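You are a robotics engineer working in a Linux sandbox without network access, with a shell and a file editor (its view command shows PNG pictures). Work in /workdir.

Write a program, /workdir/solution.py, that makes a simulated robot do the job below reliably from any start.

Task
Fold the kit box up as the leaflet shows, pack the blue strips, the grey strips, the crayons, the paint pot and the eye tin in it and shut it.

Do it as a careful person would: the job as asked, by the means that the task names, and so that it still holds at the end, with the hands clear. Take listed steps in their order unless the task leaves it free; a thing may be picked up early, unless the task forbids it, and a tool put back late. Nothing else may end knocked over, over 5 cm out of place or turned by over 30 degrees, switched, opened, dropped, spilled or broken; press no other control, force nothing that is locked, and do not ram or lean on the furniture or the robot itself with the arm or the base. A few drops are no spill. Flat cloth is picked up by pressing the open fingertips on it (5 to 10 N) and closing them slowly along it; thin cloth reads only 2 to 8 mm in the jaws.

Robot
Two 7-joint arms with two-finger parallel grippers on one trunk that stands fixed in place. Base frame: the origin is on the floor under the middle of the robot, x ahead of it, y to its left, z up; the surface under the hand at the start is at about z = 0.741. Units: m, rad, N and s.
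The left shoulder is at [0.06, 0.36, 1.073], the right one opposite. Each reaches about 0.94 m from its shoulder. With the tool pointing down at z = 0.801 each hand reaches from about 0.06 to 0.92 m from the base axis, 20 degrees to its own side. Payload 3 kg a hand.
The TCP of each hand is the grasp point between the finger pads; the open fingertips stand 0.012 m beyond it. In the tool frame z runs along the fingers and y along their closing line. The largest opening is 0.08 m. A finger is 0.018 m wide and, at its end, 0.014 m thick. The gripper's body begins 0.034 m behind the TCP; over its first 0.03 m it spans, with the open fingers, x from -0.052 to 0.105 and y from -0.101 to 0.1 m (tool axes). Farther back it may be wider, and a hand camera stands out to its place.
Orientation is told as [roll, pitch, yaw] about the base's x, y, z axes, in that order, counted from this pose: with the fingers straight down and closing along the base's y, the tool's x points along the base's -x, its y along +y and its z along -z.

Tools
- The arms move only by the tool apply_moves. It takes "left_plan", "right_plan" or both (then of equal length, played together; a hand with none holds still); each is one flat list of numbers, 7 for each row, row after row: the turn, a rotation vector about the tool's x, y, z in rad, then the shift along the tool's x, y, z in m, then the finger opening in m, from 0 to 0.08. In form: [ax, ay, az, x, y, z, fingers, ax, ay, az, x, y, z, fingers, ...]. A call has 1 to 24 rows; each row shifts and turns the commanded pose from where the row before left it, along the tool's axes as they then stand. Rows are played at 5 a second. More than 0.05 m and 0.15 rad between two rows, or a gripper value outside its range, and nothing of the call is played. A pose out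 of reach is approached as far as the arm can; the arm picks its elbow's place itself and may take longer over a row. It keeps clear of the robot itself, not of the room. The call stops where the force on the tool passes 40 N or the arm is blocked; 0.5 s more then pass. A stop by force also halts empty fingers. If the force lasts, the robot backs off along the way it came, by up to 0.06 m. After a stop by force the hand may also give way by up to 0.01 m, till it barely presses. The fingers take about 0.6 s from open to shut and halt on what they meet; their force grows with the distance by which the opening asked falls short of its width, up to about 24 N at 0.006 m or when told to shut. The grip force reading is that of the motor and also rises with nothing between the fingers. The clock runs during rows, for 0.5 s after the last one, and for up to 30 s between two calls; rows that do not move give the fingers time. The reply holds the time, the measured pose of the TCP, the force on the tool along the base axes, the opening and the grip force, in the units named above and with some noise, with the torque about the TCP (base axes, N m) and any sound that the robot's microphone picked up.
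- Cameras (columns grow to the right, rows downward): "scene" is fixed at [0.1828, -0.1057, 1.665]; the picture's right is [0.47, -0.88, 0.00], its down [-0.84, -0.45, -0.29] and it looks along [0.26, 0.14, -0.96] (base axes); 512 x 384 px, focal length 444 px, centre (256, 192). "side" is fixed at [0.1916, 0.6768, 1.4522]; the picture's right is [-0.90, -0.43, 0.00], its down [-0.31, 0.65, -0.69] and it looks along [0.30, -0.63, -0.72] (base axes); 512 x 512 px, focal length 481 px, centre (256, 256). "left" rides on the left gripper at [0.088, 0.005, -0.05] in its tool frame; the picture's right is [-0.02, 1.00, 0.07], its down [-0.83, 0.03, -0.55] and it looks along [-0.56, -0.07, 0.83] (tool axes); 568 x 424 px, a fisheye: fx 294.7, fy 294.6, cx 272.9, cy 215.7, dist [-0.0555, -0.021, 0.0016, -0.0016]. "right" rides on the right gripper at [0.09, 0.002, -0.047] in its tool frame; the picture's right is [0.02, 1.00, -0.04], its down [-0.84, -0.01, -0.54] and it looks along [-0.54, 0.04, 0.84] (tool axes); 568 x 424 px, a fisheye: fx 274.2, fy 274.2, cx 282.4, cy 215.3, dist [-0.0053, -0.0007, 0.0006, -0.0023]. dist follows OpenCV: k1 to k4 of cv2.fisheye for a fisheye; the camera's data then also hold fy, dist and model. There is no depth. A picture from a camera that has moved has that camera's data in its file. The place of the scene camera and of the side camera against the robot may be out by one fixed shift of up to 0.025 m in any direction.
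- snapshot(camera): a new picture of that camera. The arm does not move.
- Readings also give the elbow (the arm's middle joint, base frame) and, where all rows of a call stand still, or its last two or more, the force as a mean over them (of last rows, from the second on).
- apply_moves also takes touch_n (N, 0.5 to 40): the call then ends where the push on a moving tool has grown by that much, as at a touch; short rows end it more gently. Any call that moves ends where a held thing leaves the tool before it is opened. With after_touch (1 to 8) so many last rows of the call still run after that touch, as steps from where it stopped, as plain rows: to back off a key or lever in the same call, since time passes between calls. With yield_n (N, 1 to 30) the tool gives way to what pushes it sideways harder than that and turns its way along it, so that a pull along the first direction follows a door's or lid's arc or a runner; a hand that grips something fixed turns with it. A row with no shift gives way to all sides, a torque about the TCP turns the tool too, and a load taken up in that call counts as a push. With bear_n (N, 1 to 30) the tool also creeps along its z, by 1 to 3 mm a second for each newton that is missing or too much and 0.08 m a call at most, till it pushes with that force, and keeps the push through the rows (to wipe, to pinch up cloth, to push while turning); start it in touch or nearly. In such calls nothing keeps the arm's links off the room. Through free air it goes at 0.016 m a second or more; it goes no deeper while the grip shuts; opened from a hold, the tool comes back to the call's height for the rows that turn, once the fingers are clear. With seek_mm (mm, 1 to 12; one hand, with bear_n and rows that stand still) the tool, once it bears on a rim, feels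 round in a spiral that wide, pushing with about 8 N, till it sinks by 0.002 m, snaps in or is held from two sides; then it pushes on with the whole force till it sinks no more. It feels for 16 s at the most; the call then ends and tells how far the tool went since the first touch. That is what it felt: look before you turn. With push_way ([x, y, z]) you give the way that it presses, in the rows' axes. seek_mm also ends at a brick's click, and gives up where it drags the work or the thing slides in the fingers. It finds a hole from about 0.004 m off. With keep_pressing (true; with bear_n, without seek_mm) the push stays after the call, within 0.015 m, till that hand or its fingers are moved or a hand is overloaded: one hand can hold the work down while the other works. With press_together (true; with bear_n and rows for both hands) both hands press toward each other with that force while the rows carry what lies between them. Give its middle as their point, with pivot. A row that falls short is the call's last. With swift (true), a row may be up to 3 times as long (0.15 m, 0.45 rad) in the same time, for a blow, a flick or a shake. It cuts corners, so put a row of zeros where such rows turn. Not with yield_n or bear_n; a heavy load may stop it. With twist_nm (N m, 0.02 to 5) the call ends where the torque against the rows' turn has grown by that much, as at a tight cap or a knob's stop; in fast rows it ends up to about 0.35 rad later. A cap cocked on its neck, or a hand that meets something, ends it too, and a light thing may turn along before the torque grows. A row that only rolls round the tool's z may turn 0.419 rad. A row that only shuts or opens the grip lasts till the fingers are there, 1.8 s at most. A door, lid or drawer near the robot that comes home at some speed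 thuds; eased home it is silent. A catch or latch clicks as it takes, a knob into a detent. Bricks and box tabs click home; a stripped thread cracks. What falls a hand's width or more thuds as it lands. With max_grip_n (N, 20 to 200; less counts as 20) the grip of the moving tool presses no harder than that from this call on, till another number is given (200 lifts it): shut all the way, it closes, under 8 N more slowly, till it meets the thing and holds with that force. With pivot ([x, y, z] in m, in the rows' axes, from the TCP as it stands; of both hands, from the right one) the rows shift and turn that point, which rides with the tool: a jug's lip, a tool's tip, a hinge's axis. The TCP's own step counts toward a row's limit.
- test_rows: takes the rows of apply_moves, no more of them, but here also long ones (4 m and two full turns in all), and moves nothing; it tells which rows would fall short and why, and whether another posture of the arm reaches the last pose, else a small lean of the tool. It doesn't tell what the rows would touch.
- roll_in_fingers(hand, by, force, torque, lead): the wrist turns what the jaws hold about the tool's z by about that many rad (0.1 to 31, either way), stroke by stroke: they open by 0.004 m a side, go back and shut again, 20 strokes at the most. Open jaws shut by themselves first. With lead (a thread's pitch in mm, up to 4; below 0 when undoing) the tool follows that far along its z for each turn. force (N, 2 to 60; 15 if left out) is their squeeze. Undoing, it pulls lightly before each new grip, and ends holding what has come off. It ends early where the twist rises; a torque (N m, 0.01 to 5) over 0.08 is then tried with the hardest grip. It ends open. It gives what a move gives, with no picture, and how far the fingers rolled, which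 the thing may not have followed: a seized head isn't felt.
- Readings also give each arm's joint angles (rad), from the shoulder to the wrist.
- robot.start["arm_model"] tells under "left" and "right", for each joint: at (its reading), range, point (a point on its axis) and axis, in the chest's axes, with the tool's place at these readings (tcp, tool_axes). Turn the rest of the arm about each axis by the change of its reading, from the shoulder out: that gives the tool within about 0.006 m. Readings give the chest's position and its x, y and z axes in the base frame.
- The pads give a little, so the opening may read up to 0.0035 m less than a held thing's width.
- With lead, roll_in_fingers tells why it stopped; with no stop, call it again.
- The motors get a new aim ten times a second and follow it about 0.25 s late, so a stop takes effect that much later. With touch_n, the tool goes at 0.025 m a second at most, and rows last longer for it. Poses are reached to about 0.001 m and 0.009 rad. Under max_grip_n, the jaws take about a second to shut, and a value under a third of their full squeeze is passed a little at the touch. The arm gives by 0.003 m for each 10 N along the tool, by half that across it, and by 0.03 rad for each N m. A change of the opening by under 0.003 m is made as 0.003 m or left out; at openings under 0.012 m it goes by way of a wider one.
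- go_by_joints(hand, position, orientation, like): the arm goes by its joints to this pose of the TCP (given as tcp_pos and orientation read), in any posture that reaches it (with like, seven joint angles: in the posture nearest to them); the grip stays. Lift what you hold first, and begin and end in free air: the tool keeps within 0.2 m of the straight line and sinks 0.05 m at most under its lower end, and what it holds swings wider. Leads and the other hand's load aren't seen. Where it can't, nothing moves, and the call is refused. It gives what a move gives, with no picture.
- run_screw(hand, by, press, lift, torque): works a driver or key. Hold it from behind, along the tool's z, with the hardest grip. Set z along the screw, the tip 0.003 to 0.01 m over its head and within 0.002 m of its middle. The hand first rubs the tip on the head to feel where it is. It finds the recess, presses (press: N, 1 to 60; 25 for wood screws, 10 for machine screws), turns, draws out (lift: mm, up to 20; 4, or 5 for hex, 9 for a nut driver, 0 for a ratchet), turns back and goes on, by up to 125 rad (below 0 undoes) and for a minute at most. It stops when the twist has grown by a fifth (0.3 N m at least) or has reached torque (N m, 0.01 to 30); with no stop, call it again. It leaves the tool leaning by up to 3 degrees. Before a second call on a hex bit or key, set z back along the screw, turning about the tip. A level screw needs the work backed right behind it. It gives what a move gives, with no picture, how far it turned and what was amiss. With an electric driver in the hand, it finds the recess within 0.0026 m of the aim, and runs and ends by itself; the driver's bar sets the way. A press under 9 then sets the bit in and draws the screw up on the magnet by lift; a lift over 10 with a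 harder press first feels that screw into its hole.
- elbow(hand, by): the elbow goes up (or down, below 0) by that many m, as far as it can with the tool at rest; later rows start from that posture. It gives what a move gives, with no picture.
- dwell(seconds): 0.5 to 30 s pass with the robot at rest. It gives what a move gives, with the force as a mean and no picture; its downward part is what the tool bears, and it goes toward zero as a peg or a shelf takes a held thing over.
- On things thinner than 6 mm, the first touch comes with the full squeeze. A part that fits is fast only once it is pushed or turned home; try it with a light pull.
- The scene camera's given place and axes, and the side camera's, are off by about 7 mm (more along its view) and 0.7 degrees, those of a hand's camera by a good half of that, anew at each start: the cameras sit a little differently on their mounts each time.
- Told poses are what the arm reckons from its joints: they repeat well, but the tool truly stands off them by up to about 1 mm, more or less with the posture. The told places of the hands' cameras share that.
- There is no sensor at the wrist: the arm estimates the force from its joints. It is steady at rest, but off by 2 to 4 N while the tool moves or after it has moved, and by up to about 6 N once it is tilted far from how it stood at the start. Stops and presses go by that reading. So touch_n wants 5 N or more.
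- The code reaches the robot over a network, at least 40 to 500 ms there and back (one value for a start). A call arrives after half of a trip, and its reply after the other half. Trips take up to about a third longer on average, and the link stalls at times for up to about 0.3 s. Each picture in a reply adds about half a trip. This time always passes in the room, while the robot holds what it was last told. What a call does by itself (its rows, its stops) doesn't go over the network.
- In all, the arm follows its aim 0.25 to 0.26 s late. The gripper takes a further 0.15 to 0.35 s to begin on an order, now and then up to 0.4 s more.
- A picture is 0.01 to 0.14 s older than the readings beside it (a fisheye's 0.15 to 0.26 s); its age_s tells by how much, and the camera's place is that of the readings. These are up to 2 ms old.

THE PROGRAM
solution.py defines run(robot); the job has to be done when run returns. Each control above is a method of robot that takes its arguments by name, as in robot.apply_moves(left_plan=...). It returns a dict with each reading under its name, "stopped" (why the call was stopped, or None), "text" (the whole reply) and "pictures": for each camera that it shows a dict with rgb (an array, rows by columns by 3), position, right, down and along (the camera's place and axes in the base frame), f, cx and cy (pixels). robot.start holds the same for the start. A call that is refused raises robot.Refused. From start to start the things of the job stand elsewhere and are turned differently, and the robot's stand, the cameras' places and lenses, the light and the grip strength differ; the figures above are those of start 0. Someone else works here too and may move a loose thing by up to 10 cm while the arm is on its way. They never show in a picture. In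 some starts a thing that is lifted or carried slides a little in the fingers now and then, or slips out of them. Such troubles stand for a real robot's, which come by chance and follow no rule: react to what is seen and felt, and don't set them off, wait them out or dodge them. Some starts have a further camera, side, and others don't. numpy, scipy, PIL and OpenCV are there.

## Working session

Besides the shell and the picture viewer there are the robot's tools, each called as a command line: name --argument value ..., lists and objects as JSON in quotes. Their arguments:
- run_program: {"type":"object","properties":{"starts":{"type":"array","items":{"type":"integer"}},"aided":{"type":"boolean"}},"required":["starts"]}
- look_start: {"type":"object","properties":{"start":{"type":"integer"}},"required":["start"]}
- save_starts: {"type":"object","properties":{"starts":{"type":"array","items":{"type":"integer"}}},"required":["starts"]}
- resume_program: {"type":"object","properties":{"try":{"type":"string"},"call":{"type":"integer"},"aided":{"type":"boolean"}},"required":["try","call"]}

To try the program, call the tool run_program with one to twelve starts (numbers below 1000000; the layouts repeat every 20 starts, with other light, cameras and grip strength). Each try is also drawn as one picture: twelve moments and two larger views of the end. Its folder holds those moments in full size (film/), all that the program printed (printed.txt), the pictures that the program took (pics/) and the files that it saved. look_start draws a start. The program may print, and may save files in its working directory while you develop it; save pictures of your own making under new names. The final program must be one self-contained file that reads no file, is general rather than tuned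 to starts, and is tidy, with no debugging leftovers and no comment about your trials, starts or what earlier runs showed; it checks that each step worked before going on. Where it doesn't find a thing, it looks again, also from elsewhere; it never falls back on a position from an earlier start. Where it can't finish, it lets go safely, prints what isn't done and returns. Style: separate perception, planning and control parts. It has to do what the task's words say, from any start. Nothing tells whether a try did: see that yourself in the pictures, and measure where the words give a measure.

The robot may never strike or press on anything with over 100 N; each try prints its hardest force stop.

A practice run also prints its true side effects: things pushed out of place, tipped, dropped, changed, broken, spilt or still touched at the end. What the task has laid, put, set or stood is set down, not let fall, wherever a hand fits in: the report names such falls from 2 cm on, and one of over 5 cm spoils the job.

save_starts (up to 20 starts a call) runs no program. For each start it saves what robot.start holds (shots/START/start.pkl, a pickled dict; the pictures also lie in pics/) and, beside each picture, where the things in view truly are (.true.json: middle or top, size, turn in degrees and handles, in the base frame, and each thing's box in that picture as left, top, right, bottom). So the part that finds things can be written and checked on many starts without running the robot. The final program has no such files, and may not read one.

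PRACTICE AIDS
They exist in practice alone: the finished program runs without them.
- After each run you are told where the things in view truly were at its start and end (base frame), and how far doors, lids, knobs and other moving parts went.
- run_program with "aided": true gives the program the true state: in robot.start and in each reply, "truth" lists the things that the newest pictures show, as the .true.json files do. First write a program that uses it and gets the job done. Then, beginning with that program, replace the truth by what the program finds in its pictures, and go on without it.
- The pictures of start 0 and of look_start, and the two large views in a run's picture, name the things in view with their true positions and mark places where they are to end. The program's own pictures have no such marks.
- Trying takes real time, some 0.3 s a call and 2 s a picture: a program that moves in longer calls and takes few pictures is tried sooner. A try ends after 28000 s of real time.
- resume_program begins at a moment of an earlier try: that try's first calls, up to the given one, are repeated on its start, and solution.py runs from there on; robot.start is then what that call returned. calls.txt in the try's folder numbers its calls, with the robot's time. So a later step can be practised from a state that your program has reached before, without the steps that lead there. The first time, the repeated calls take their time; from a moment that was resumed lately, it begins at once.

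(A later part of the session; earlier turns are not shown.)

```bash
cd /workdir && ./sy 078 | cut -c1-200; for d in runs/078*; do echo "${d:5} $(grep '^== end' $d/log.txt | tr -d "':{}," | cut -c8-)"; done
```

```text
--- 078_start100
1 #74 press<lift_flap | r[-138.0,-61.3,0.1] F[1,0,0] g0.0 | H[-1,-1,5] | box[5, 2, -1] y0 STOP 40 N
1   SAY fold the sides up: stopped in row 3 (left hand): the force on the tool passed its limit at 40 N (the readings are from after
--- 078_start112
1   SAY pack the grey strips: it has moved
--- 078_start115
1 REFUSED go_by_joints swing<take_places it found no way there; nothing moved
--- 078_start116
1 #48 drag_blank<bring_box | l[22.1,186.1,2.5] F[0,0,0] g20.1 | r[-33.1,-77.9,3.1] F[0,0,0] g43.9 | box[-13, -7, -1] y-6 STOP 40 N
1   SAY pack the grey strips: it has moved
--- 078_start117
1   SAY pack the grey strips: it has moved
--- 078_start119
1   SAY pack the eye tin: it has moved
078_start100 662 1323.3 fbe 89 fs 89 fw 92 BW 87 l 92 ffe 90 FW 89 nbe 89 ns 89 nw 92 IW 90 WT 90 t 88 nfe 90
078_start102 649 1407.5 BW 87 nbe 89 ns 89 fbe 89 l 92 fs 89 nw 92 FW 89 fw 92 nfe 90 IW 89 WT 91 t 88 ffe 90
078_start110 648 1415.3 fbe 89 fs 89 BW 87 fw 92 l 91 ffe 90 FW 89 nbe 89 ns 89 nfe 90 WT 89 IW 90 nw 92 t 88
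078_start112 639 1488.0 FW 89 WT 90 ns 89 IW 89 nfe 90 fs 89 ffe 90 BW 87 nbe 89 l 91 nw 92 fbe 89 fw 93 t 88
078_start114 629 1415.6 BW 87 fs 89 fbe 89 IW 91 FW 89 l 92 fw 92 nbe 89 ns 89 nw 92 nfe 90 WT 88 t 87 ffe 90
078_start115 643 1321.9 BW 87 ns 89 FW 89 fs 89 WT 88 nbe 89 fbe 89 nfe 90 ffe 90 l 92 fw 92 nw 92 t 88 IW 91
078_start116 667 1495.9 ffe 90 fs 89 FW 89 WT 82 IW 97 fbe 89 BW 87 nfe 90 ns 89 nbe 89 l 91 fw 93 t 88 nw 92
078_start117 657 1337.7 fs 89 ffe 90 fbe 89 FW 89 WT 88 IW 91 BW 87 fw 92 l 92 ns 89 nbe 89 nfe 90 nw 92 t 88
078_start118 641 1329.4 fs 89 fbe 89 ffe 90 BW 87 FW 89 WT 88 fw 92 ns 89 nbe 89 nfe 90 l 93 nw 92 IW 91 t 87
078_start119 660 1466.7 fs 89 fbe 89 ffe 90 BW 87 fw 92 FW 89 WT 83 ns 89 nbe 89 l 91 nfe 90 IW 96 t 88 nw 92
```

```bash
cd /workdir && ./mk final && wc solution.py && sed -n 1,420p solution.py
```

```text
unused set() [] long []
 1802 10316 84305 solution.py
"""Fold the kit box, pack the five things in it and shut it.

Lengths are in mm and angles in degrees. The box's frame lies on the table under
the middle of its base, with x away from the robot and y toward the lid.
"""
from collections import namedtuple
from dataclasses import dataclass, field, replace
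from functools import partial

import cv2
import numpy as np
from scipy import ndimage, optimize
from scipy.spatial import KDTree
from scipy.spatial.transform import Rotation

LEFT, RIGHT = HANDS = ("left", "right")


class Trouble(Exception):
    """A step did not go as it should."""


# -------------------------------------------------------------------- geometry

def vec(*values):
    return np.array(values, float)


UP = vec(0, 0, 1)
FINGERS_DOWN = np.diag([-1.0, 1.0, -1.0])


def sin(angle):
    return np.sin(np.radians(angle))


def cos(angle):
    return np.cos(np.radians(angle))


def unit(v):
    return v / (np.linalg.norm(v, axis=-1, keepdims=True) + 1e-12)


def wrap(angle, period=360):
    return (angle + period / 2) % period - period / 2


def bearing(direction):
    return np.degrees(np.arctan2(direction[1], direction[0]))


def turn(axis, angle):
    return Rotation.from_euler(axis, angle, degrees=True).as_matrix()


def attitude(yaw, lean=0, toward=0):
    """Tool axes: fingers down at this yaw, then the wrist leant toward a bearing."""
    return turn("z", toward) @ turn("y", lean) @ turn("z", yaw - toward) @ FINGERS_DOWN


@dataclass(frozen=True)
class Frame:
    """An upright frame within the base frame."""
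    origin: np.ndarray
    yaw: float = 0.0

    @property
    def axes(self):
        return turn("z", self.yaw)

    def to_base(self, points):
        return self.origin + np.asarray(points, float) @ self.axes.T

    def from_base(self, points):
        return (np.asarray(points, float) - self.origin) @ self.axes

    def is_off(self, other, distance, angle):
        return np.linalg.norm((self.origin - other.origin)[:2]) > distance or abs(self.yaw - other.yaw) > angle


def prism(outline, low, high):
    """The half-spaces (normals, offsets) of a convex outline drawn out along z."""
    corners = np.c_[outline, np.zeros(len(outline))]
    normals = unit(np.cross(np.roll(corners, -1, 0) - corners, UP))
    normals *= np.sign(normals[0] @ (corners[0] - corners.mean(0)))
    return np.r_[normals, [UP, -UP]], np.r_[(normals * corners).sum(1), high, -low]


def placed(solid, axes, origin):
    normals = solid[0] @ axes.T
    return normals, solid[1] + normals @ origin


def trace(solids, eye, rays):
    """At what multiple of its length each ray first meets a solid, and the normal there if that is an underside."""
    nearest, undersides = np.full(len(rays), np.inf), np.full(rays.shape, np.nan)
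    for normals, offsets in solids:
        slope = rays @ normals.T + 1e-12
        reach = (offsets - normals @ eye) / slope
        entries = np.where(slope < 0, reach, 0)
        enter = entries.max(1, initial=0)
        hit = enter < np.minimum(np.where(slope > 0, reach, np.inf).min(1), nearest)
        nearest[hit] = enter[hit]
        undersides[hit] = np.where(entries[hit, -1:] == enter[hit, None], normals[-1], np.nan)
    return nearest, undersides


def rays_hit(solids, eye, rays, within=np.inf):
    return trace(solids, eye, rays)[0] < within


def oblong(x0, x1, y0, y1):
    return np.array([(x0, y0), (x1, y0), (x1, y1), (x0, y1)], float)


def along_outline(outline, spacing):
    """Evenly spaced points on a closed outline, and its direction at each."""
    points, directions = [], []
    for a, b in zip(outline, np.roll(outline, -1, 0)):
        count = max(1, round(np.linalg.norm(b - a) / spacing))
        points += [a + (b - a) * (k + 0.5) / count for k in range(count)]
        directions += [unit(b - a)] * count
    return np.array(points), np.array(directions)


# -------------------------------------------------- shapes of the box and hand

CARD = 3.0
WALL = 47.0
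HALF_X, HALF_Y = 81.5, 76.5
LID_HALF, LID_LENGTH = 76.5, 143.5

Panel = namedtuple("Panel", "parent outward crease outline")


def cut_blank():
    """The panels of the flat blank; each is creased `crease` mm along `outward`."""
    back, front = vec(0, 1, 0), vec(0, -1, 0)
    panels = {
        "base": Panel(None, back, 0, oblong(-HALF_X, HALF_X, -HALF_Y, HALF_Y)),
        "front wall": Panel("base", front, HALF_Y, oblong(-HALF_X, HALF_X, -123.5, -HALF_Y)),
        "wall top": Panel("front wall", front, 123.5, oblong(-79, 79, -130.5, -123.5)),
        "inner wall": Panel("wall top", front, 130.5,
                            vec((-79, -130.5), (-76, -175.5), (76, -175.5), (79, -130.5))),
        "back wall": Panel("base", back, HALF_Y, oblong(-HALF_X, HALF_X, HALF_Y, 123.5)),
        "lid": Panel("back wall", back, 123.5, oblong(-77.5, 77.5, 123.5, 267)),
        "tuck": Panel("lid", back, 267, vec((-72, 267), (72, 267), (60.5, 305.5), (-60.5, 305.5))),
    }
    front_ear = vec((84.5, -73), (126.5, -73), (126.5, -115), (116.5, -133), (84.5, -133))
    back_ear = vec((84.5, 73), (126.5, 73), (126.5, 110), (116.5, 128), (84.5, 128))
    wing = vec((76.5, 129.5), (84, 131.5), (92, 137), (98, 143.5), (108, 158), (115.5, 174),
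               (115.5, 245), (76.5, 260))
    for end, sign in (("near", -1), ("far", 1)):
        mirror, outward, side = (sign, 1), vec(sign, 0, 0), f"{end} side"
        panels[side] = Panel("base", outward, HALF_X, oblong(HALF_X, 128.5, -73, 73) * mirror)
        panels[f"{end} front ear"] = Panel(side, front, 73, front_ear * mirror)
        panels[f"{end} back ear"] = Panel(side, back, 73, back_ear * mirror)
        panels[f"{end} wing"] = Panel("lid", outward, LID_HALF, wing * mirror)
        panels[f"{end} tab"] = Panel("inner wall", front, 175.5, oblong(28, 61, -178.5, -175.5) * mirror)
    return panels


PANELS = cut_blank()
SLABS = {name: prism(panel.outline, 0, CARD) for name, panel in PANELS.items()}
RIMS = {name: along_outline(np.c_[panel.outline, [CARD / 2] * len(panel.outline)], 4)
        for name, panel in PANELS.items()}


def hangs_on(name, other):
    return name is not None and (name == other or hangs_on(PANELS[name].parent, other))


@dataclass(frozen=True)
class Box:
    """Where the box is and how far each of its creases is folded."""
    frame: Frame
    folds: dict = field(default_factory=dict)

    def fold(self, name):
        return self.folds.get(name, 0.0)

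    def folded(self, folds):
        return replace(self, folds={**self.folds, **folds})

    def moved(self, shift, yaw=0.0):
        return replace(self, frame=Frame(self.frame.origin + shift, self.frame.yaw + yaw))

    def placements(self):
        """For each panel, the (axes, origin) that take the flat blank to the base frame."""
        result = {None: (self.frame.axes, self.frame.origin)}
        for name, panel in PANELS.items():
            axes, origin = result[panel.parent]
            point, axis = crease_line(name)
            bend = Rotation.from_rotvec(axis * np.radians(self.fold(name))).as_matrix()
            result[name] = axes @ bend, origin + axes @ (point - bend @ point)
        del result[None]
        return result

    def solids(self):
        return [placed(SLABS[name], *where) for name, where in self.placements().items()]

    def rim(self):
        """Points along the edges of all panels."""
        return np.concatenate([RIMS[name][0] @ axes.T + origin for name, (axes, origin) in self.placements().items()])


def crease_line(name):
    panel = PANELS[name]
    return panel.outward * panel.crease + UP * CARD / 2, np.cross(panel.outward, UP)


def hand_solids(tcp, axes, opening):
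    """A gripper with its camera and wrist, drawn a little large."""
    blocks = [(-26, 26, -105, 105, -60, -31), (-35, 35, -105, 105, -104, -52),
              (-56, -30, -19, 19, -89, -42), (-60, 60, -60, 60, -300, -100)]
    for thickness, low, high in ((18, -6, 15), (30, -34, -3)):
        inner, outer = opening / 2 - 3, opening / 2 + thickness
        blocks += [(-13, 13, inner, outer, low, high), (-13, 13, -outer, -inner, low, high)]
    blocks += [(76, 116, -20, 22, -89, -45), (30, 85, -9, 11, -104, -61)]
    return [placed(prism(oblong(*block[:4]), *block[4:]), axes, tcp) for block in blocks]


# ---------------------------------------------------------- the things to pack

Kind = namedtuple("Kind", "size round ground prints")

WHITE, INK, YELLOW = (195, 182, 160), (45, 40, 35), (190, 155, 55)
WAX = (145, 55, 45), (185, 100, 50), (70, 115, 55), (55, 80, 135), (100, 60, 110), INK
LABEL = [(WHITE, -15.1, 15.1, -20, 20), ((140, 128, 110), -12, 12, -7, 7)]

# A print is a colour with (x0, x1, y0, y1) of an oblong or (x, y, radius) of a disc.
KINDS = {
    "blue strips": Kind((107, 29.7, 18.5), False, (48, 78, 130), LABEL),
    "grey strips": Kind((107, 29.7, 18.5), False, (100, 90, 90), LABEL),
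    "crayons": Kind((85, 46, 18), False, YELLOW, [
        ((105, 88, 48), -36, 36, 9, 19.5),
        *((colour, 12.3 * k - 35.2, 12.3 * k - 26.3, -30, 2.5) for k, colour in enumerate(WAX))]),
    "paint pot": Kind((37, 37, 34.5), True, (165, 120, 55), [
        ((76, 66, 58), 0, 0, 14.2), ((172, 145, 45), -14.5, 14.5, -4, 4)]),
    "eye tin": Kind((45, 45, 22), True, (150, 150, 130), [
        ((52, 102, 50), 0, 0, 20), ((115, 145, 102), -10.5, 10.5, -11, -5.7),
        *((WHITE, x, 5, 6.9) for x in (-7.5, 7.5)), *((INK, x, 4, 3.1) for x in (-6.7, 8.3))]),
}


@dataclass(frozen=True)
class Thing:
    """A thing to pack: the middle and the axes of its top in the base frame, and its scale."""
    name: str
    top: np.ndarray
    axes: np.ndarray
    scale: float = 1.0

    @property
    def size(self):
        return np.multiply(KINDS[self.name].size, (self.scale, self.scale, 1))

    @property
    def yaw(self):
        return bearing(self.axes[:, 0])

    def changed(self, by):
        """Shifted, turned about its own axes and scaled by seven numbers."""
        return Thing(self.name, self.top + self.axes @ by[:3],
                     self.axes @ Rotation.from_rotvec(np.radians(by[3:6])).as_matrix(), self.scale + by[6])

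    def carried(self, start, end):
        """Where it comes to as the hand that holds it goes from one (tcp, axes) to another."""
        spin = end[1] @ start[1].T
        return replace(self, top=end[0] + spin @ (self.top - start[0]), axes=spin @ self.axes)

    def tipped_level(self):
        """As it would lie after tipping level about its lowest edge."""
        normal = self.axes[:, 2]
        spin = Rotation.from_rotvec(unit(np.cross(normal, UP)) * np.arccos(min(normal[2], 1))).as_matrix()
        pivot = min(self.rim(), key=lambda point: point[2]) - self.size[2] * normal
        return self.carried((pivot, np.eye(3)), (pivot, spin))

    def rim(self):
        """Points along the edge of its top."""
        if KINDS[self.name].round:
            outline = np.array([(cos(angle), sin(angle)) for angle in range(0, 360, 6)])
        else:
            outline = along_outline(oblong(-1, 1, -1, 1), 0.05)[0]
        return self.top + (outline * self.size[:2] / 2) @ self.axes[:, :2].T


# ------------------------------------------- perception: the box and the table

CONTRAST = 0.05  # a clear step in greenness between card and table
BACKDROP = 300  # how far the table is trusted to reach behind the box
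MOUNT_DOUBT = [4, 4, 8, 0.4, 0.4, 0.4, 0.4]  # of a camera's shift, turn and blur


class View:
    """One picture of a hand camera, with the hands that may stand in its way."""

    def __init__(self, camera, picture, hands, mount, gain):
        self.camera, self.picture, self.hands, self.mount = camera, picture, hands, mount
        self.rgb = np.asarray(picture["rgb"], np.float32)
        red, green, blue = np.moveaxis(np.log(cv2.GaussianBlur(self.rgb, (0, 0), 0.7) + 8), 2, 0)
        light = cv2.GaussianBlur(self.rgb, (0, 0), 1).max(2)
        self.burnt = np.clip((light - 238) / 12, 0, 1)  # overexposed pixels lose their hue; they count as card
        self.brightness, self.brownness = green, red - 1.3 * blue
        self.greenness = gain * (green - 0.65 * red - 0.35 * blue) - 0.07 * self.burnt
        self.greenness[cv2.erode(light, np.ones((5, 5), np.uint8)) < 22] = np.nan
        self.told_axes = np.stack([picture[k] for k in ("right", "down", "along")], 1)

    @property
    def eye(self):
        return 1000 * np.asarray(self.picture["position"]) + self.told_axes @ self.mount[:3]

    @property
    def axes(self):
        return self.told_axes @ Rotation.from_rotvec(np.radians(self.mount[3:6])).as_matrix()

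    def project(self, points):
        lens = self.picture
        x, y, z = np.moveaxis((points - self.eye) @ self.axes, -1, 0)
        radius = np.hypot(x, y) + 1e-9
        angle = np.arctan2(radius, z)
        if lens.get("model") == "fisheye":
            spread = angle * np.polyval([*lens["dist"][::-1], 1], angle ** 2)
        else:
            spread = np.tan(angle)
        scale = np.where(angle < 1.3, spread, 10) / radius
        return lens["cx"] + lens["f"] * scale * x - 0.5, lens["cy"] + lens.get("fy", lens["f"]) * scale * y - 0.5

    def sample(self, image, points):
        """The image's values at a 2-D array of points in space; NaN out of sight."""
        if not points.size:
            return np.zeros(points.shape[:-1] + image.shape[2:])
        columns, rows = (a.astype(np.float32) for a in self.project(points))
        return cv2.remap(image, columns, rows, cv2.INTER_LINEAR, borderValue=(np.nan,) * 3)


def silhouette(view, box):
    """Points where the box's outline should show against the table, their outward normals and their panels."""
    eye, parts = view.eye, []
    for name, (axes, origin) in box.placements().items():
        points, directions = RIMS[name][0] @ axes.T + origin, RIMS[name][1] @ axes.T
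        across = np.cross(unit(points - eye), directions)
        broadside = np.linalg.norm(across, axis=1) > 0.35
        for normals in (unit(across[broadside]), -unit(across[broadside])):
            face = np.sign(normals @ axes[:, 2])[:, None] * axes[:, 2] * CARD / 2
            parts.append((points[broadside] + face, normals, np.full(len(normals), name, object)))
    points, normals, names = (np.concatenate(part) for part in zip(*parts))
    solids = box.solids()

    def cardness(rays):
        """0 for the table, 2 for card, and 1 for an outer face that takes on the table's hue."""
        distances, undersides = trace(solids, eye, rays)
        return 2 * np.isfinite(distances) - (undersides[:, 2] < 0.5)

    free = np.isfinite(view.sample(view.greenness, np.stack([points - 4 * normals, points + 4 * normals]))).all(0)
    rays, heights = points - eye, points[:, 2] - box.frame.origin[2]
    free &= heights * np.hypot(*rays.T[:2]) < -BACKDROP * rays[:, 2]
    for margin in (0.6, 3, 6):
        inside, outside = rays[free] - 0.6 * normals[free], rays[free] + margin * normals[free]
        free[free] = (cardness(outside) < cardness(inside)) & ~rays_hit(view.hands, eye, outside)
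    return points[free], normals[free], names[free]


def edge_offsets(view, points, normals, reach):
    """How far along each normal the card gives way to the table, how clearly (0 to 1), and the glare there.

    Blur lets the brighter side of an edge look larger, in proportion to that glare.
    """
    offsets = np.linspace(-reach - 2, reach + 2, 49)
    pitch = offsets[1] - offsets[0]
    lines = points[:, None] + offsets[:, None] * normals[:, None]
    beside = unit(np.cross(normals, points - view.eye))[:, None]
    profile = np.mean([view.sample(view.greenness, lines + k * beside) for k in (-1.3, 0, 1.3)], 0)
    slope = np.nan_to_num(ndimage.gaussian_filter1d(profile, 0.8 / pitch, axis=1, order=1, mode="nearest"))
    peak = offsets[np.where(np.abs(offsets) <= reach, slope, -1).argmax(1)]
    step = slope * (np.abs(offsets - peak[:, None]) <= 2)
    weight = np.maximum(step, 0) ** 2 + 1e-12
    clearness = np.clip(step.sum(1) / CONTRAST * 2 - 0.7, 0, 1) * np.isfinite(profile).all(1)
    inside, outside = view.sample(view.brightness, points + (peak + [[-3], [3]])[..., None] * normals)
    glare = np.nan_to_num(inside - outside) * np.linalg.norm(points - view.eye, axis=1) / view.picture["f"]
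    return (weight * offsets).sum(1) / weight.sum(1) - (1 + view.mount[6]) * glare, clearness, glare


def search_box(views, box, span, swing, pitch):
    """The pose on a grid round the box's last one that best puts card inside and table outside."""
    steps = np.arange(-span, span + 0.1, pitch)
    shifts = np.array([(x, y, 0) for x in steps for y in steps])
    yaws = np.arange(-swing, swing + 0.1, pitch / 2.5)
    score = np.zeros((len(yaws), len(shifts))) - 1e-3 * np.linalg.norm(shifts, axis=1)
    for view in views:
        points, normals, _ = (part[::3] for part in silhouette(view, box))
        for row, yaw in enumerate(yaws):
            outside, inside = (
                view.sample(view.greenness, box.frame.origin + shifts[:, None]
                            + (points + side * normals - box.frame.origin) @ turn("z", yaw).T)
                for side in (pitch, -pitch))
            score[row] += np.nansum(np.clip((outside - inside) / (1.5 * CONTRAST), -1, 1), 1)
    row, column = np.unravel_index(score.argmax(), score.shape)
    return box.moved(shifts[column], yaws[row])


Fit = namedtuple("Fit", "box agreeing share doubt")


def fit_box(views, box, creases=(), height=False, mounts=False, reaches=(5, 3, 2, 2)):
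    """Fit the box's outline to the pictures by robust least squares.

    Free are its place and yaw, the folds of `creases` and, on request, the
    table's height and the cameras' mounts (which are corrected in place).
    """
    mount_of = {view.camera: view.mount for view in views} if mounts else {}
    sigma = np.r_[20, 20, 20 if height else 1e-4, 10, [8] * len(creases), MOUNT_DOUBT * len(mount_of)]
    total = np.concatenate([np.zeros(4 + len(creases)), *mount_of.values()])
    for reach in reaches:
        rows, misses, clearness = [np.zeros((0, len(sigma)))], [[]], [[]]
        where, visible = box.placements(), 1
        for view in views:
            points, normals, names = silhouette(view, box)
            if not len(points):
```

```bash
cd /workdir && sed -n 420,900p solution.py
```

```text
            if not len(points):
                continue
            columns = [normals, np.radians(np.cross(points - box.frame.origin, normals) @ UP)]
            for crease in creases:
                (axes, origin), (point, axis) = where[crease], crease_line(crease)
                lever = np.cross(points - origin - axes @ point, normals) @ (axes @ axis)
                columns.append(np.radians(lever) * [hangs_on(name, crease) for name in names])
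            offset, clear, glare = edge_offsets(view, points, normals, reach)
            mounting = np.c_[-normals @ view.axes, np.radians(np.cross(normals, points - view.eye)) @ view.axes, glare]
            columns += [mounting * (camera == view.camera) for camera in mount_of]
            rows.append(np.column_stack(columns))
            misses.append(offset)
            clearness.append(clear)
            visible += np.sum(view.sample(view.burnt, points[None] + 4 * normals) < 0.5)
        rows, misses, clearness = (np.concatenate(part) for part in (rows, misses, clearness))
        change = np.zeros(len(sigma))
        for scale in np.geomspace(reach, 0.2 * reach, 6):
            weight = clearness / (1 + ((misses - rows @ change) / scale) ** 2) ** 2
            normal = rows.T @ (rows * weight[:, None]) + np.diag(sigma ** -2)
            change = np.linalg.solve(normal, rows.T @ (weight * misses) - total / sigma ** 2)
        total += change
        box = box.moved(change[:3], change[3])
        box = box.folded({name: box.fold(name) + by for name, by in zip(creases, change[4:])})
        for mount, by in zip(mount_of.values(), change[4 + len(creases):].reshape(-1, len(MOUNT_DOUBT))):
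            mount += by
    agreeing = int(np.sum((clearness > 0.3) & (np.abs(misses - rows @ change) < 1)))
    doubt = dict(zip(("x", "y", "z", "yaw", *creases), np.sqrt(np.diag(np.linalg.inv(normal)))))
    return Fit(box, agreeing, agreeing / visible, doubt)


def astride_outline(view, box, distance):
    """Pairs of points, that far outside and inside the box's outline."""
    points, normals, _ = silhouette(view, box)
    return np.stack([points + distance * normals, points - distance * normals])


def colour_gain(view, box):
    """The factor that gives a camera with pale colours the usual contrast between card and table."""
    pairs = astride_outline(view, box, 7)
    steps = np.subtract(*view.sample(view.greenness, pairs))[view.sample(view.burnt, pairs).max(0) == 0]
    return 1 / np.clip(np.nanmedian(steps) / (1.3 * CONTRAST), 0.5, 1) if len(steps) > 30 else 1


def table_threshold(view, box):
    """The greenness that parts the table from card and paper in this picture, taken round the box."""
    pairs = astride_outline(view, box, 5)
    outside, inside = view.sample(view.greenness, pairs)
    seen = outside - inside > CONTRAST / 2
    contrast = np.where(view.sample(view.burnt, pairs)[1] > 0, CONTRAST, outside - inside)
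    return np.median(outside[seen]) - np.median(contrast[seen]) / 2 if seen.sum() >= 10 else np.nan


def judge_folds(views, box, choices):
    """The box with that choice of folds which the pictures bear out best."""
    thresholds = [table_threshold(view, box) for view in views]

    def evidence(folds):
        total = -0.01 * sum(abs(angle - box.fold(name)) for name, angle in folds.items())
        for view, threshold in zip(views, thresholds):
            outside, inside = view.sample(view.greenness, astride_outline(view, box.folded(folds), 2.5))
            step = np.clip((outside - inside) / CONTRAST, -1, 1)
            total += np.nansum(step) - 2 * np.sum((inside > threshold) & (step < 0.4))
        return total

    return box.folded(max(choices, key=evidence))


def ear_fold(views, box, name):
    """How far an ear of an upright side has stayed folded, by the brown line of its cut upper edge."""
    views = [view for view in views if view.camera == RIGHT or "back" in name]
    edge = np.linspace(*np.c_[PANELS[name].outline[1:3], [CARD / 2] * 2], 30)[8:]
    across = edge + np.arange(-8, 9)[:, None, None] * UP

    def ridge(angle):
        axes, origin = box.folded({name: angle}).placements()[name]
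        profiles = np.array([view.sample(view.brownness, origin + across @ axes.T).mean(1) for view in views])
        beside = np.maximum(profiles[:, :4].min(1), profiles[:, -4:].min(1))
        return np.nansum(np.maximum(profiles[:, 7:10].mean(1) - beside, 0))

    angles = range(-24, 130 if box.fold(name) > 50 else 50, 2)
    return max(angles, key=lambda angle: ridge(angle) - abs(angle - box.fold(name)) / 1400)


def find_box(views, box, unsure):
    """Find the box at or round its last pose, and measure the `unsure` folds, each among its given angles."""
    def settled(guess):
        guess = fit_box(views, guess, reaches=(8, 4)).box
        for name, angles in unsure.items():
            guess = judge_folds(views, guess, [{name: angle} for angle in angles])
        return fit_box(views, guess, list(unsure), reaches=(8, 5, 3, 2))

    fit = settled(box)
    for grid in ((15, 5, 5), (120, 16, 8)):
        elsewhere = search_box(views, box, *grid)
        if fit.box.frame.is_off(elsewhere.frame, 5, 3):
            other = settled(elsewhere)
            if other.agreeing > 1.2 * fit.agreeing + 10:
                fit = other
    if fit.agreeing < 30 or fit.share < 0.25:
        raise Trouble("the box is not to be seen")
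    return fit.box


def level_grid(x0, x1, y0, y1, z, pitch):
    x, y = np.meshgrid(np.arange(x0, x1, pitch), np.arange(y0, y1, pitch), indexing="ij")
    return np.stack([x, y, np.full(x.shape, z)], -1).astype(float)


class Table:
    """The table's near edge, and the outlines of what stands on it besides the box."""

    def __init__(self, views, box):
        z = box.frame.origin[2]
        lines = [(edge, slope) for edge in range(220, 370, 4) for slope in np.arange(-0.2, 0.2, 0.01)]
        self.edge, self.slope = max(lines, key=lambda line: self.step_across(views, *line, z))
        grid, votes = level_grid(200, 800, -400, 640, z, 4), []
        for view in views:
            green = view.sample(cv2.blur(view.greenness, (3, 3)), grid) - table_threshold(view, box)
            brown, usual = (view.sample(view.brownness, points) for points in (grid, astride_outline(view, box, 7)))
            hidden = rays_hit(view.hands, view.eye, (grid - view.eye).reshape(-1, 3)).reshape(green.shape)
            seen = np.isfinite(green) & ~hidden & (view.sample(view.burnt, grid) < 0.1)
            bare = (green > 0) & (green < 2 * CONTRAST) & (np.abs(brown - np.nanmedian(usual)) < 0.45)
            votes.append(seen * np.where(bare, -1.5, 1))
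        blank = rays_hit(box.solids(), view.eye, (grid - view.eye).reshape(-1, 3)).reshape(green.shape)
        taken = ndimage.binary_opening((sum(votes) > 0) & ~blank & (self.overhang(grid) < -15), np.ones((7, 7)))
        self.obstacles = grid[taken & ~ndimage.binary_erosion(taken)]

    @staticmethod
    def step_across(views, edge, slope, z):
        pairs = vec(*([(edge + slope * y + side, y, z) for y in range(-300, 600, 20)] for side in (6, -6)))
        return sum(np.nansum(np.clip(np.subtract(*view.sample(view.greenness, pairs)) / CONTRAST, -1, 1))
                   for view in views)

    def overhang(self, points):
        return self.edge + self.slope * points[..., 1] - points[..., 0]


# ------------------------------------------------------ perception: the things

def printed_top(name, points):
    """The colours of a thing's top at points in its own frame, and which of the points lie on it."""
    kind, x, y = KINDS[name], points[..., 0], points[..., 1]
    colours = np.full(points.shape, kind.ground, np.float32)
    for colour, *shape in kind.prints:
        if len(shape) == 3:
            depth = shape[2] - np.hypot(x - shape[0], y - shape[1])
        else:
            depth = np.minimum.reduce([x - shape[0], shape[1] - x, y - shape[2], shape[3] - y])
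        colours += np.clip(0.5 + depth / 2.5, 0, 1)[..., None] * (colour - colours)
    across = points[..., :2] / (np.divide(kind.size[:2], 2) - 0.5)
    return colours, np.linalg.norm(across, 2 if kind.round else np.inf, axis=-1) < 1


def shades(colours):
    return np.log(np.nan_to_num(colours, nan=90) + 20)


def pattern(colours, mask, blur):
    """The shades within the mask, blurred, as a unit vector that ignores sloping light and most of a cast."""
    weight = np.repeat(mask[..., None], 3, 2).astype(np.float32)
    total, share = (cv2.GaussianBlur(image, (0, 0), blur)[mask] for image in (shades(colours) * weight, weight))
    values = total / share
    for ramp in np.nonzero(mask):
        ramp = unit(ramp - ramp.mean())
        values = values - (ramp * (ramp @ values.mean(1)))[:, None]
    return unit((values - 0.7 * values.mean(0) - 0.3 * values.mean()).ravel())


def likely_places(view, name, grid, shortened):
    """The two poses on a level grid at which the picture looks most like the thing's top, foreshortened so."""
    colours = view.sample(cv2.GaussianBlur(view.rgb, (0, 0), 1), grid)
    image, pitch = shades(colours), grid[1, 0, 0] - grid[0, 0, 0]
    half = pitch * np.ceil(np.hypot(*KINDS[name].size[:2]) / 2 / pitch)
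    patch = level_grid(-half, half + 1, -half, half + 1, 0, pitch)
    yaws, scores = np.arange(0, 360, 10), []
    for yaw in yaws:
        drawn, mask = printed_top(name, patch @ turn("z", yaw) / shortened)
        kernel = np.zeros_like(drawn)
        kernel[mask] = pattern(drawn, mask, 0.7).reshape(-1, 3)
        match = sum(cv2.filter2D(image[..., k], -1, kernel[..., k]) for k in range(3))
        mean, square = (cv2.filter2D(image ** power, -1, mask / mask.sum()) for power in (1, 2))
        scores.append(match / np.sqrt(mask.sum() * ((square - mean ** 2).sum(2) + 0.27 * mean.var(2) + 0.03)))
    best = np.max(scores, 0) * np.isfinite(colours[..., 0])
    peaks = sorted(zip(*np.nonzero(best == ndimage.maximum_filter(best, 15))), key=lambda at: -best[at])
    return [Thing(name, grid[at], turn("z", yaws[np.argmax(scores, 0)[at]])) for at in peaks[:2]]


# Doubts about a thing's shift, turn and scale.
LEANING = vec(30, 30, 30, 30, 30, 30, 0.1)
LEVEL = vec(30, 30, 30, 2, 2, 30, 0.3)
OF_KNOWN_SIZE = vec(30, 30, 30, 2, 2, 30, 0)
ON_ITS_LEVEL = vec(30, 30, 0, 0, 0, 30, 0)
IN_THE_JAWS = vec(30, 30, 0, 0, 0, 0, 0)


def fit_thing(views, thing, doubt):
    """Fit the print on a thing's top to the pictures; return the thing and the likeness (up to 1)."""
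    length, width, _ = np.ceil(np.divide(KINDS[thing.name].size, 2))
    patch = level_grid(-length, length + 1, -width, width + 1, 0, 1)
    drawn, on_top = printed_top(thing.name, patch)
    steps = np.diag([0.4, 0.4, 0.4, 1, 1, 1, 0.01])[doubt > 0]
    prior, total = np.diag(0.03 * (steps.sum(1) / doubt[doubt > 0]) ** 2), np.zeros(len(steps))

    def points(guess):
        return guess.top + guess.scale * patch @ guess.axes.T

    def in_sight(view):
        hidden = rays_hit(view.hands, view.eye, (points(thing) - view.eye).reshape(-1, 3), 0.9)
        return on_top & np.isfinite(view.sample(view.brightness, points(thing))) & ~hidden.reshape(on_top.shape)

    def seen(guess):
        return np.concatenate([pattern(view.sample(view.rgb, points(guess)), mask, blur) for view, mask in masks])

    for blur in (4, 2, 0.8):
        masks = [(view, mask) for view, mask in zip(views, map(in_sight, views)) if mask.sum() > 0.6 * on_top.sum()]
        if not masks:
            return thing, 0.0
        wanted = np.concatenate([pattern(drawn, mask, blur) for _, mask in masks])
        for _ in range(6):
            slopes = np.array([seen(thing.changed(step)) - seen(thing.changed(-step)) for step in steps]) / 2
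            change = np.linalg.solve(slopes @ slopes.T + prior, slopes @ (wanted - seen(thing)) - prior @ total)
            change /= max(1, np.abs(change).max() / 8)
            thing, total = thing.changed(change @ steps), total + change
    return thing, float(wanted @ seen(thing)) / len(masks)


ALIKE = {"blue strips": 0.88, "grey strips": 0.88, "crayons": 0.62, "paint pot": 0.75, "eye tin": 0.6}


def best_match(views, guesses, doubt, leniency=0.0):
    """The best of the guesses once fitted to the pictures, or None if none is borne out."""
    fits = [fit_thing(views, guess, doubt) for guess in guesses]
    fits = [(thing, likeness) for thing, likeness in fits
            if likeness > ALIKE[thing.name] - leniency and abs(thing.scale - 1) < 0.16]
    return max(fits, key=lambda fit: fit[1])[0] if fits else None


def find_thing(views, name, last_seen, grid):
    """Find a thing where it was last seen, or else with its top about on the grid. One that has fallen may lean."""
    def guesses(*shapes):
        return [guess for view in views for shape in shapes for guess in likely_places(view, name, grid, shape)]

    level = last_seen and best_match(views, [last_seen], LEVEL) or best_match(views, guesses((1, 1, 1)), LEVEL)
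    if not last_seen:
        return level
    leaning = best_match(views, [level] if level else guesses((0.65, 1, 1), (1, 0.65, 1)), LEANING, -0.04)
    return leaning if leaning and leaning.axes[2, 2] < cos(14) else level


# ----------------------------------------- planning: where to look and to work

TIP = vec(0, 0, 12)  # between the fingertips, in the tool's axes
NOSE = vec(-9, 0, 12)  # the fingertips' edge that faces away from the camera
HEEL = vec(9, 0, 12)  # their edge that faces it
FINGER = 14.0  # a fingertip's thickness
OVER_WALLS = 62.0  # this height just clears the box's walls
HOVER = 80.0  # fingertips at this height pass well over them


@dataclass(frozen=True)
class Aim:
    """A hand's pose: the tool's `point` is at `place`. No `opening` leaves the jaws as they are."""
    place: np.ndarray
    axes: np.ndarray
    opening: float = None
    point: np.ndarray = field(default_factory=TIP.copy)

    def shifted(self, shift):
        return replace(self, place=np.add(self.place, shift))

    def at_height(self, z):
        return replace(self, place=vec(*self.place[:2], z))

    def opened(self, opening):
        return replace(self, opening=opening)


def waiting_for(aims):
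    """For each hand's aim, a pose above it and toward that hand's end of the box."""
    return {hand: Aim((aim.place[0] / 2, aim.place[1] + 110 * OWN_END[hand], 125), aim.axes)
            for hand, aim in aims.items()}


def looking_down_at(x, y, z):
    """The right hand with its camera nearly over that place."""
    return Aim((x, y + 60, z + 165), attitude(90, 18, 90), 80)


OWN_END = {LEFT: 1, RIGHT: -1}
TABLE_ABOUT = 741.0
MIDDLE_OF_SEARCH = vec(510, 190, TABLE_ABOUT)
OVERVIEW = {LEFT: Aim((440, 230, 300), attitude(0, 18)), RIGHT: Aim((440, -130, 300), attitude(0, 18))}
ROUND_THE_BLANK = [{LEFT: Aim((-20, 190, 130), attitude(0)), RIGHT: Aim((-30, -130, 150), attitude(0))},
                   {LEFT: Aim((0, 170, 170), attitude(90)), RIGHT: Aim((10, -150, 110), attitude(180))},
                   {LEFT: Aim((0, 230, 120), attitude(-90)), RIGHT: Aim((0, -110, 120), attitude(90))}]
OVER_TRAY = {LEFT: Aim((0, 250, 125), attitude(-90)), RIGHT: Aim((0, -50, 145), attitude(90))}
OVER_LID = {**OVER_TRAY, LEFT: Aim((0, 270, 125), attitude(90))}
BY_OPEN_BOX = {LEFT: Aim((0, 330, 210), attitude(-90, 20, 90)), RIGHT: Aim((0, -5, 150), attitude(90))}
BY_SHUT_BOX = {LEFT: Aim((0, 160, 110), attitude(-90)), RIGHT: Aim((0, -140, 110), attitude(90))}


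def viewpoints(box):
    """The poses and the cameras from which to measure the box as it is folded now."""
    if box.fold("lid") > 80:
        return BY_SHUT_BOX, HANDS
    if box.fold("back wall") > 0:
        return BY_OPEN_BOX, [RIGHT]
    return OVER_LID if box.fold("inner wall") > 80 else OVER_TRAY, HANDS


Room = namedtuple("Room", "clear carried left_near right_far")

TRAY_ROOM = Room(clear=[(-165, 165, -150, 310), (-90, 90, -208, 0), (0, 226, 25, 100)],
                 carried=[(-142, -62, 0), (-100, 130, 0), (-60, 267, 0)],
                 left_near=[(-8, 110, 0), (0, 205, 0)], right_far=[(125, -125, 0), (70, -40, 0), (-122, 125, 0)])
LID_ROOM = Room(clear=[(-90, 90, -120, 345), (0, 214, 195, 270)],
                carried=[(-130, 186, 0), (-90, -76, 0)],
                left_near=[], right_far=[(-140, 186, 0)])
PACK_ROOM = Room(clear=[(-110, 130, -212, 0), (-110, 165, -130, 400)],
                 carried=[(-125, -76, 0), (-125, 76, 0)],
                 left_near=[(-20, 50, 0)], right_far=[(45, 30, 0)])


def best_frame(table, room, shoulders, now):
    """A place for the box that gives both hands the room and the reach which a stage needs."""
    best = np.inf, now
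    for yaw in range(-14, 15, 2):
        axes = turn("z", yaw)
        origins = level_grid(420, 560, 60, 330, now.origin[2], 5).reshape(-1, 1, 3)
        cost = 0.3 * yaw ** 2 + 0.002 * ((origins[:, 0] - now.origin) ** 2).sum(1)
        x, y, _ = np.moveaxis((table.obstacles - origins) @ axes, 2, 0)
        for x0, x1, y0, y1 in room.clear:
            depth = np.minimum.reduce([x - x0, x1 - x, y - y0, y1 - y]).max(1, initial=-99)
            cost += 10 * np.maximum(depth, 0) ** 2 + 0.2 * np.maximum(depth + 15, 0) ** 2
        carried, left, right = (origins + np.reshape(points, (-1, 3)) @ axes.T for points in room[1:])
        cost += 0.5 * (np.maximum(table.overhang(carried), 0) ** 2).sum(1)
        cost += 0.2 * (np.maximum(390 - np.linalg.norm((left - shoulders[LEFT])[..., :2], axis=2), 0) ** 2).sum(1)
        cost += 0.2 * (np.maximum(np.linalg.norm((right - shoulders[RIGHT])[..., :2], axis=2) - 740, 0) ** 2).sum(1)
        if cost.min() < best[0]:
            best = cost.min(), Frame(origins[cost.argmin(), 0], yaw)
    return best[1]


ELBOW_OUT = {LEFT: 42, RIGHT: -30}


def elbow_out_posture(model, hand, tcp, axes):
    """Joint angles for a pose in the chest's axes, with the elbow swung away from the other arm."""
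    points, spins = 1000 * np.array(model["point"]), unit(np.array(model["axis"]))

    def misses(joints):
        bent, origin, places = np.eye(3), np.zeros(3), []
        for point, bend in zip(points, Rotation.from_rotvec(spins * (joints - model["at"])[:, None]).as_matrix()):
            places.append(bent @ point + origin)
            bent, origin = bent @ bend, origin + bent @ (point - bend @ point)
        elbow, reach = places[3] - places[0], unit(places[4] - places[0])
        aside = unit(np.cross(UP, reach))
        swivel = np.degrees(np.arctan2(elbow @ aside, elbow @ np.cross(reach, aside)))
        twist = Rotation.from_matrix(bent @ np.transpose(model["tool_axes"]) @ axes.T).as_rotvec()
        return np.r_[bent @ model["tcp"] * 1000 + origin - tcp, 300 * twist, 0.1 * (swivel - ELBOW_OUT[hand])]

    low, high = np.transpose(model["range"])
    low[1] = 0  # the shoulder is not to flip over
    tries = [optimize.least_squares(misses, [0, 0.7, 0.9, 2.1, -0.7, 0.9, wrist], bounds=(low + 0.1, high - 0.1),
                                    max_nfev=60) for wrist in (-2.5, 0.8)]
    return min(tries, key=lambda result: result.cost).x


# ----------------------------------------------------------- planning: folding

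def on_blank(yaw):
    """Where the hands press to drag a blank that lies at this yaw, with all fingertips off its creases."""
    askew = np.clip(yaw / 37, 0, 1)
    return {LEFT: Aim((38 * askew, 200 - 30 * askew ** 2, 0), attitude(-yaw), 20),
            RIGHT: Aim((-30 * askew, 29 * cos(yaw) - 100, 0), attitude(-yaw), 44)}


# A flap is bent to `overfold` for some `seconds`, so that it springs back to about `rest`.
Flap = namedtuple("Flap", "hand root length yaw lean_aside holder overfold seconds rest")

_ON_LID = Aim((42, 256, 3), attitude(-90, 22, 90), 46)
_BY_LID_CREASE = Aim((-10, 150, 3), attitude(90, 20, -90), 60)
FLAPS = {
    "near side": Flap(RIGHT, (-HALF_X, -62), WALL, 90, 0, Aim((62, 24, 0), attitude(0), 80), 151, 20, 87.5),
    "far side": Flap(LEFT, (HALF_X, 62), WALL, -90, 0, Aim((-58, -24, 0), attitude(180), 80), 151, 20, 87.5),
    "near wing": Flap(RIGHT, (-LID_HALF, 184), 39, 90, 12, _ON_LID, 160, 3, 91),
    "far wing": Flap(LEFT, (LID_HALF, 233), 39, -90, 0, _BY_LID_CREASE, 160, 3, 91),
    "tuck": Flap(LEFT, (30, 267), 38.5, 0, 0, _BY_LID_CREASE, 122, 0, 61),
}
SIDES, LID_FLAPS = ("near side", "far side"), ("near wing", "far wing", "tuck")
FRONT = "front wall", "wall top", "inner wall"


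class FlapPlan:
    """How a shut finger's outer face takes a flap by its rim and folds it over."""

    def __init__(self, name):
        self.flap, self.out = FLAPS[name], PANELS[name].outward
        self.root = vec(*self.flap.root, 0)
        self.axes = attitude(self.flap.yaw)
        self.point = TIP - FINGER * self.out @ self.axes

    def rim(self, angle):
        """The flap's lower outer edge, from the root."""
        length, half = self.flap.length, CARD / 2
        return (self.out * (length * cos(angle) + half * sin(angle))
                + UP * (half + length * sin(angle) - half * cos(angle)))

    def beside(self, angle, gap):
        aim = Aim(self.root + self.rim(angle) + gap * self.out, self.axes, 0, self.point)
        return aim.at_height(max(aim.place[2] - 8, 1.5))

    def lifting(self, touching, angles):
        return [touching.shifted(self.rim(angle) - self.rim(angles[0])) for angle in angles]

    def pushing(self, angle):
        lean = np.interp(angle, (40, 80, 150, 165), (0, 22, 22, 0))
        slope = max(angle, 90 - lean)
        below_rim = np.interp(angle, (32, 80), (6, 10)) * (self.out * cos(slope) + UP * sin(slope))
        aside = turn("x", np.interp(angle, (40, 80), (0, self.flap.lean_aside)))
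        axes = aside @ attitude(self.flap.yaw, lean, bearing(self.out))
        return Aim(self.root + self.rim(angle) - below_rim, axes, 0, self.point)

    def leaving(self, overfold):
        clear = replace(self.pushing(95), axes=turn("x", self.flap.lean_aside) @ self.axes).shifted(18 * self.out)
        return [self.pushing(angle) for angle in np.linspace(overfold, 95, 6)] + [clear, clear.at_height(HOVER)]


Ear = namedtuple("Ear", "hand yaw holder")

ON_BACK_WALL = Aim((-12, 110, 0), attitude(0), 80)
EARS = {
    "far back ear": Ear(LEFT, -90, Aim((0, -110, 0), attitude(180), 80)),
    "near back ear": Ear(RIGHT, 90, _ON_LID),
    "far front ear": Ear(RIGHT, 90, ON_BACK_WALL),
    "near front ear": Ear(RIGHT, 90, ON_BACK_WALL),
}


def ear_plan(name, side_fold, pinch=16):
    """Aims that sweep an ear inward, pinch it toward its side wall, and leave again.

    After a front ear the side is pushed upright, or the ear's corner would stand in the inner wall's way.
    """
    across, along = PANELS[PANELS[name].parent].outward, PANELS[name].outward
    wall = HALF_X + 40 * cos(np.clip(side_fold, 70, 100))

    def aim(inward, beyond, z, opening):
        return Aim(across * (wall - inward) + along * (73 + beyond) + z * UP, attitude(EARS[name].yaw), opening)

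    squeezed = wall - 86 + pinch / 2
    sweep = [aim(*at, 0) for at in ((-38, 52, 23), (-10, 52, 23), (8, 46, 24),
                                    (19, 33, 29), (16, 22, 35), (12, 16, 37))]
    sweep += [aim(12, 16, 37, 50)] * 2 + [aim(12, -5, 37, 50), aim(squeezed, -30, 37, 50)]
    leave = [aim(squeezed, -30, 37, 50)] * 3 + [aim(12, -5, 37, 50), aim(12, 24, 37, 50)]
    if "front" in name:
        leave += [aim(32, 24, 37, 80)] * 3 + [aim(32, -15, 37, 80)] + [aim(wall - 41.5, -15, 37, 80)] * 3
    return sweep, [aim(squeezed, -30, 37, pinch)] * 6, leave + [leave[-1].shifted(5 * across).at_height(HOVER)]


class FrontPlan:
    """How the open right hand lifts the front wall by the inner wall's rim, and rolls that over."""
    OPENING, ASTRIDE = 62, attitude(180, 15)
    FIRST, SECOND = (NOSE + vec(0, side * (62 / 2 + FINGER), 0) for side in (1, -1))

    @staticmethod
    def rim(angle):
        return 55 * vec(0, 1 - cos(angle), sin(angle))

    def finger(self, point, place, yaw, roll):
        return Aim(place, turn("y", roll) @ attitude(yaw), self.OPENING, point)

    def before_rim(self):
        return self.finger(self.FIRST, (-45, -185, 0), 87, -0.4)

    def lifting(self, start):
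        """The first finger lifts the rim by friction, so that the second gets under it."""
        angles = [0] * 6 + list(np.cumsum(np.linspace(1, 2.6, 8)))
        aims = [self.finger(self.FIRST, start + self.rim(a), 87, -0.4 + 6.4 * a / angles[-1]) for a in angles]
        aims += [self.finger(self.FIRST, aims[-1].place, yaw, 6) for yaw in (88.5, 90)]
        second = aims[-1].place + aims[-1].axes @ (self.SECOND - self.FIRST)
```

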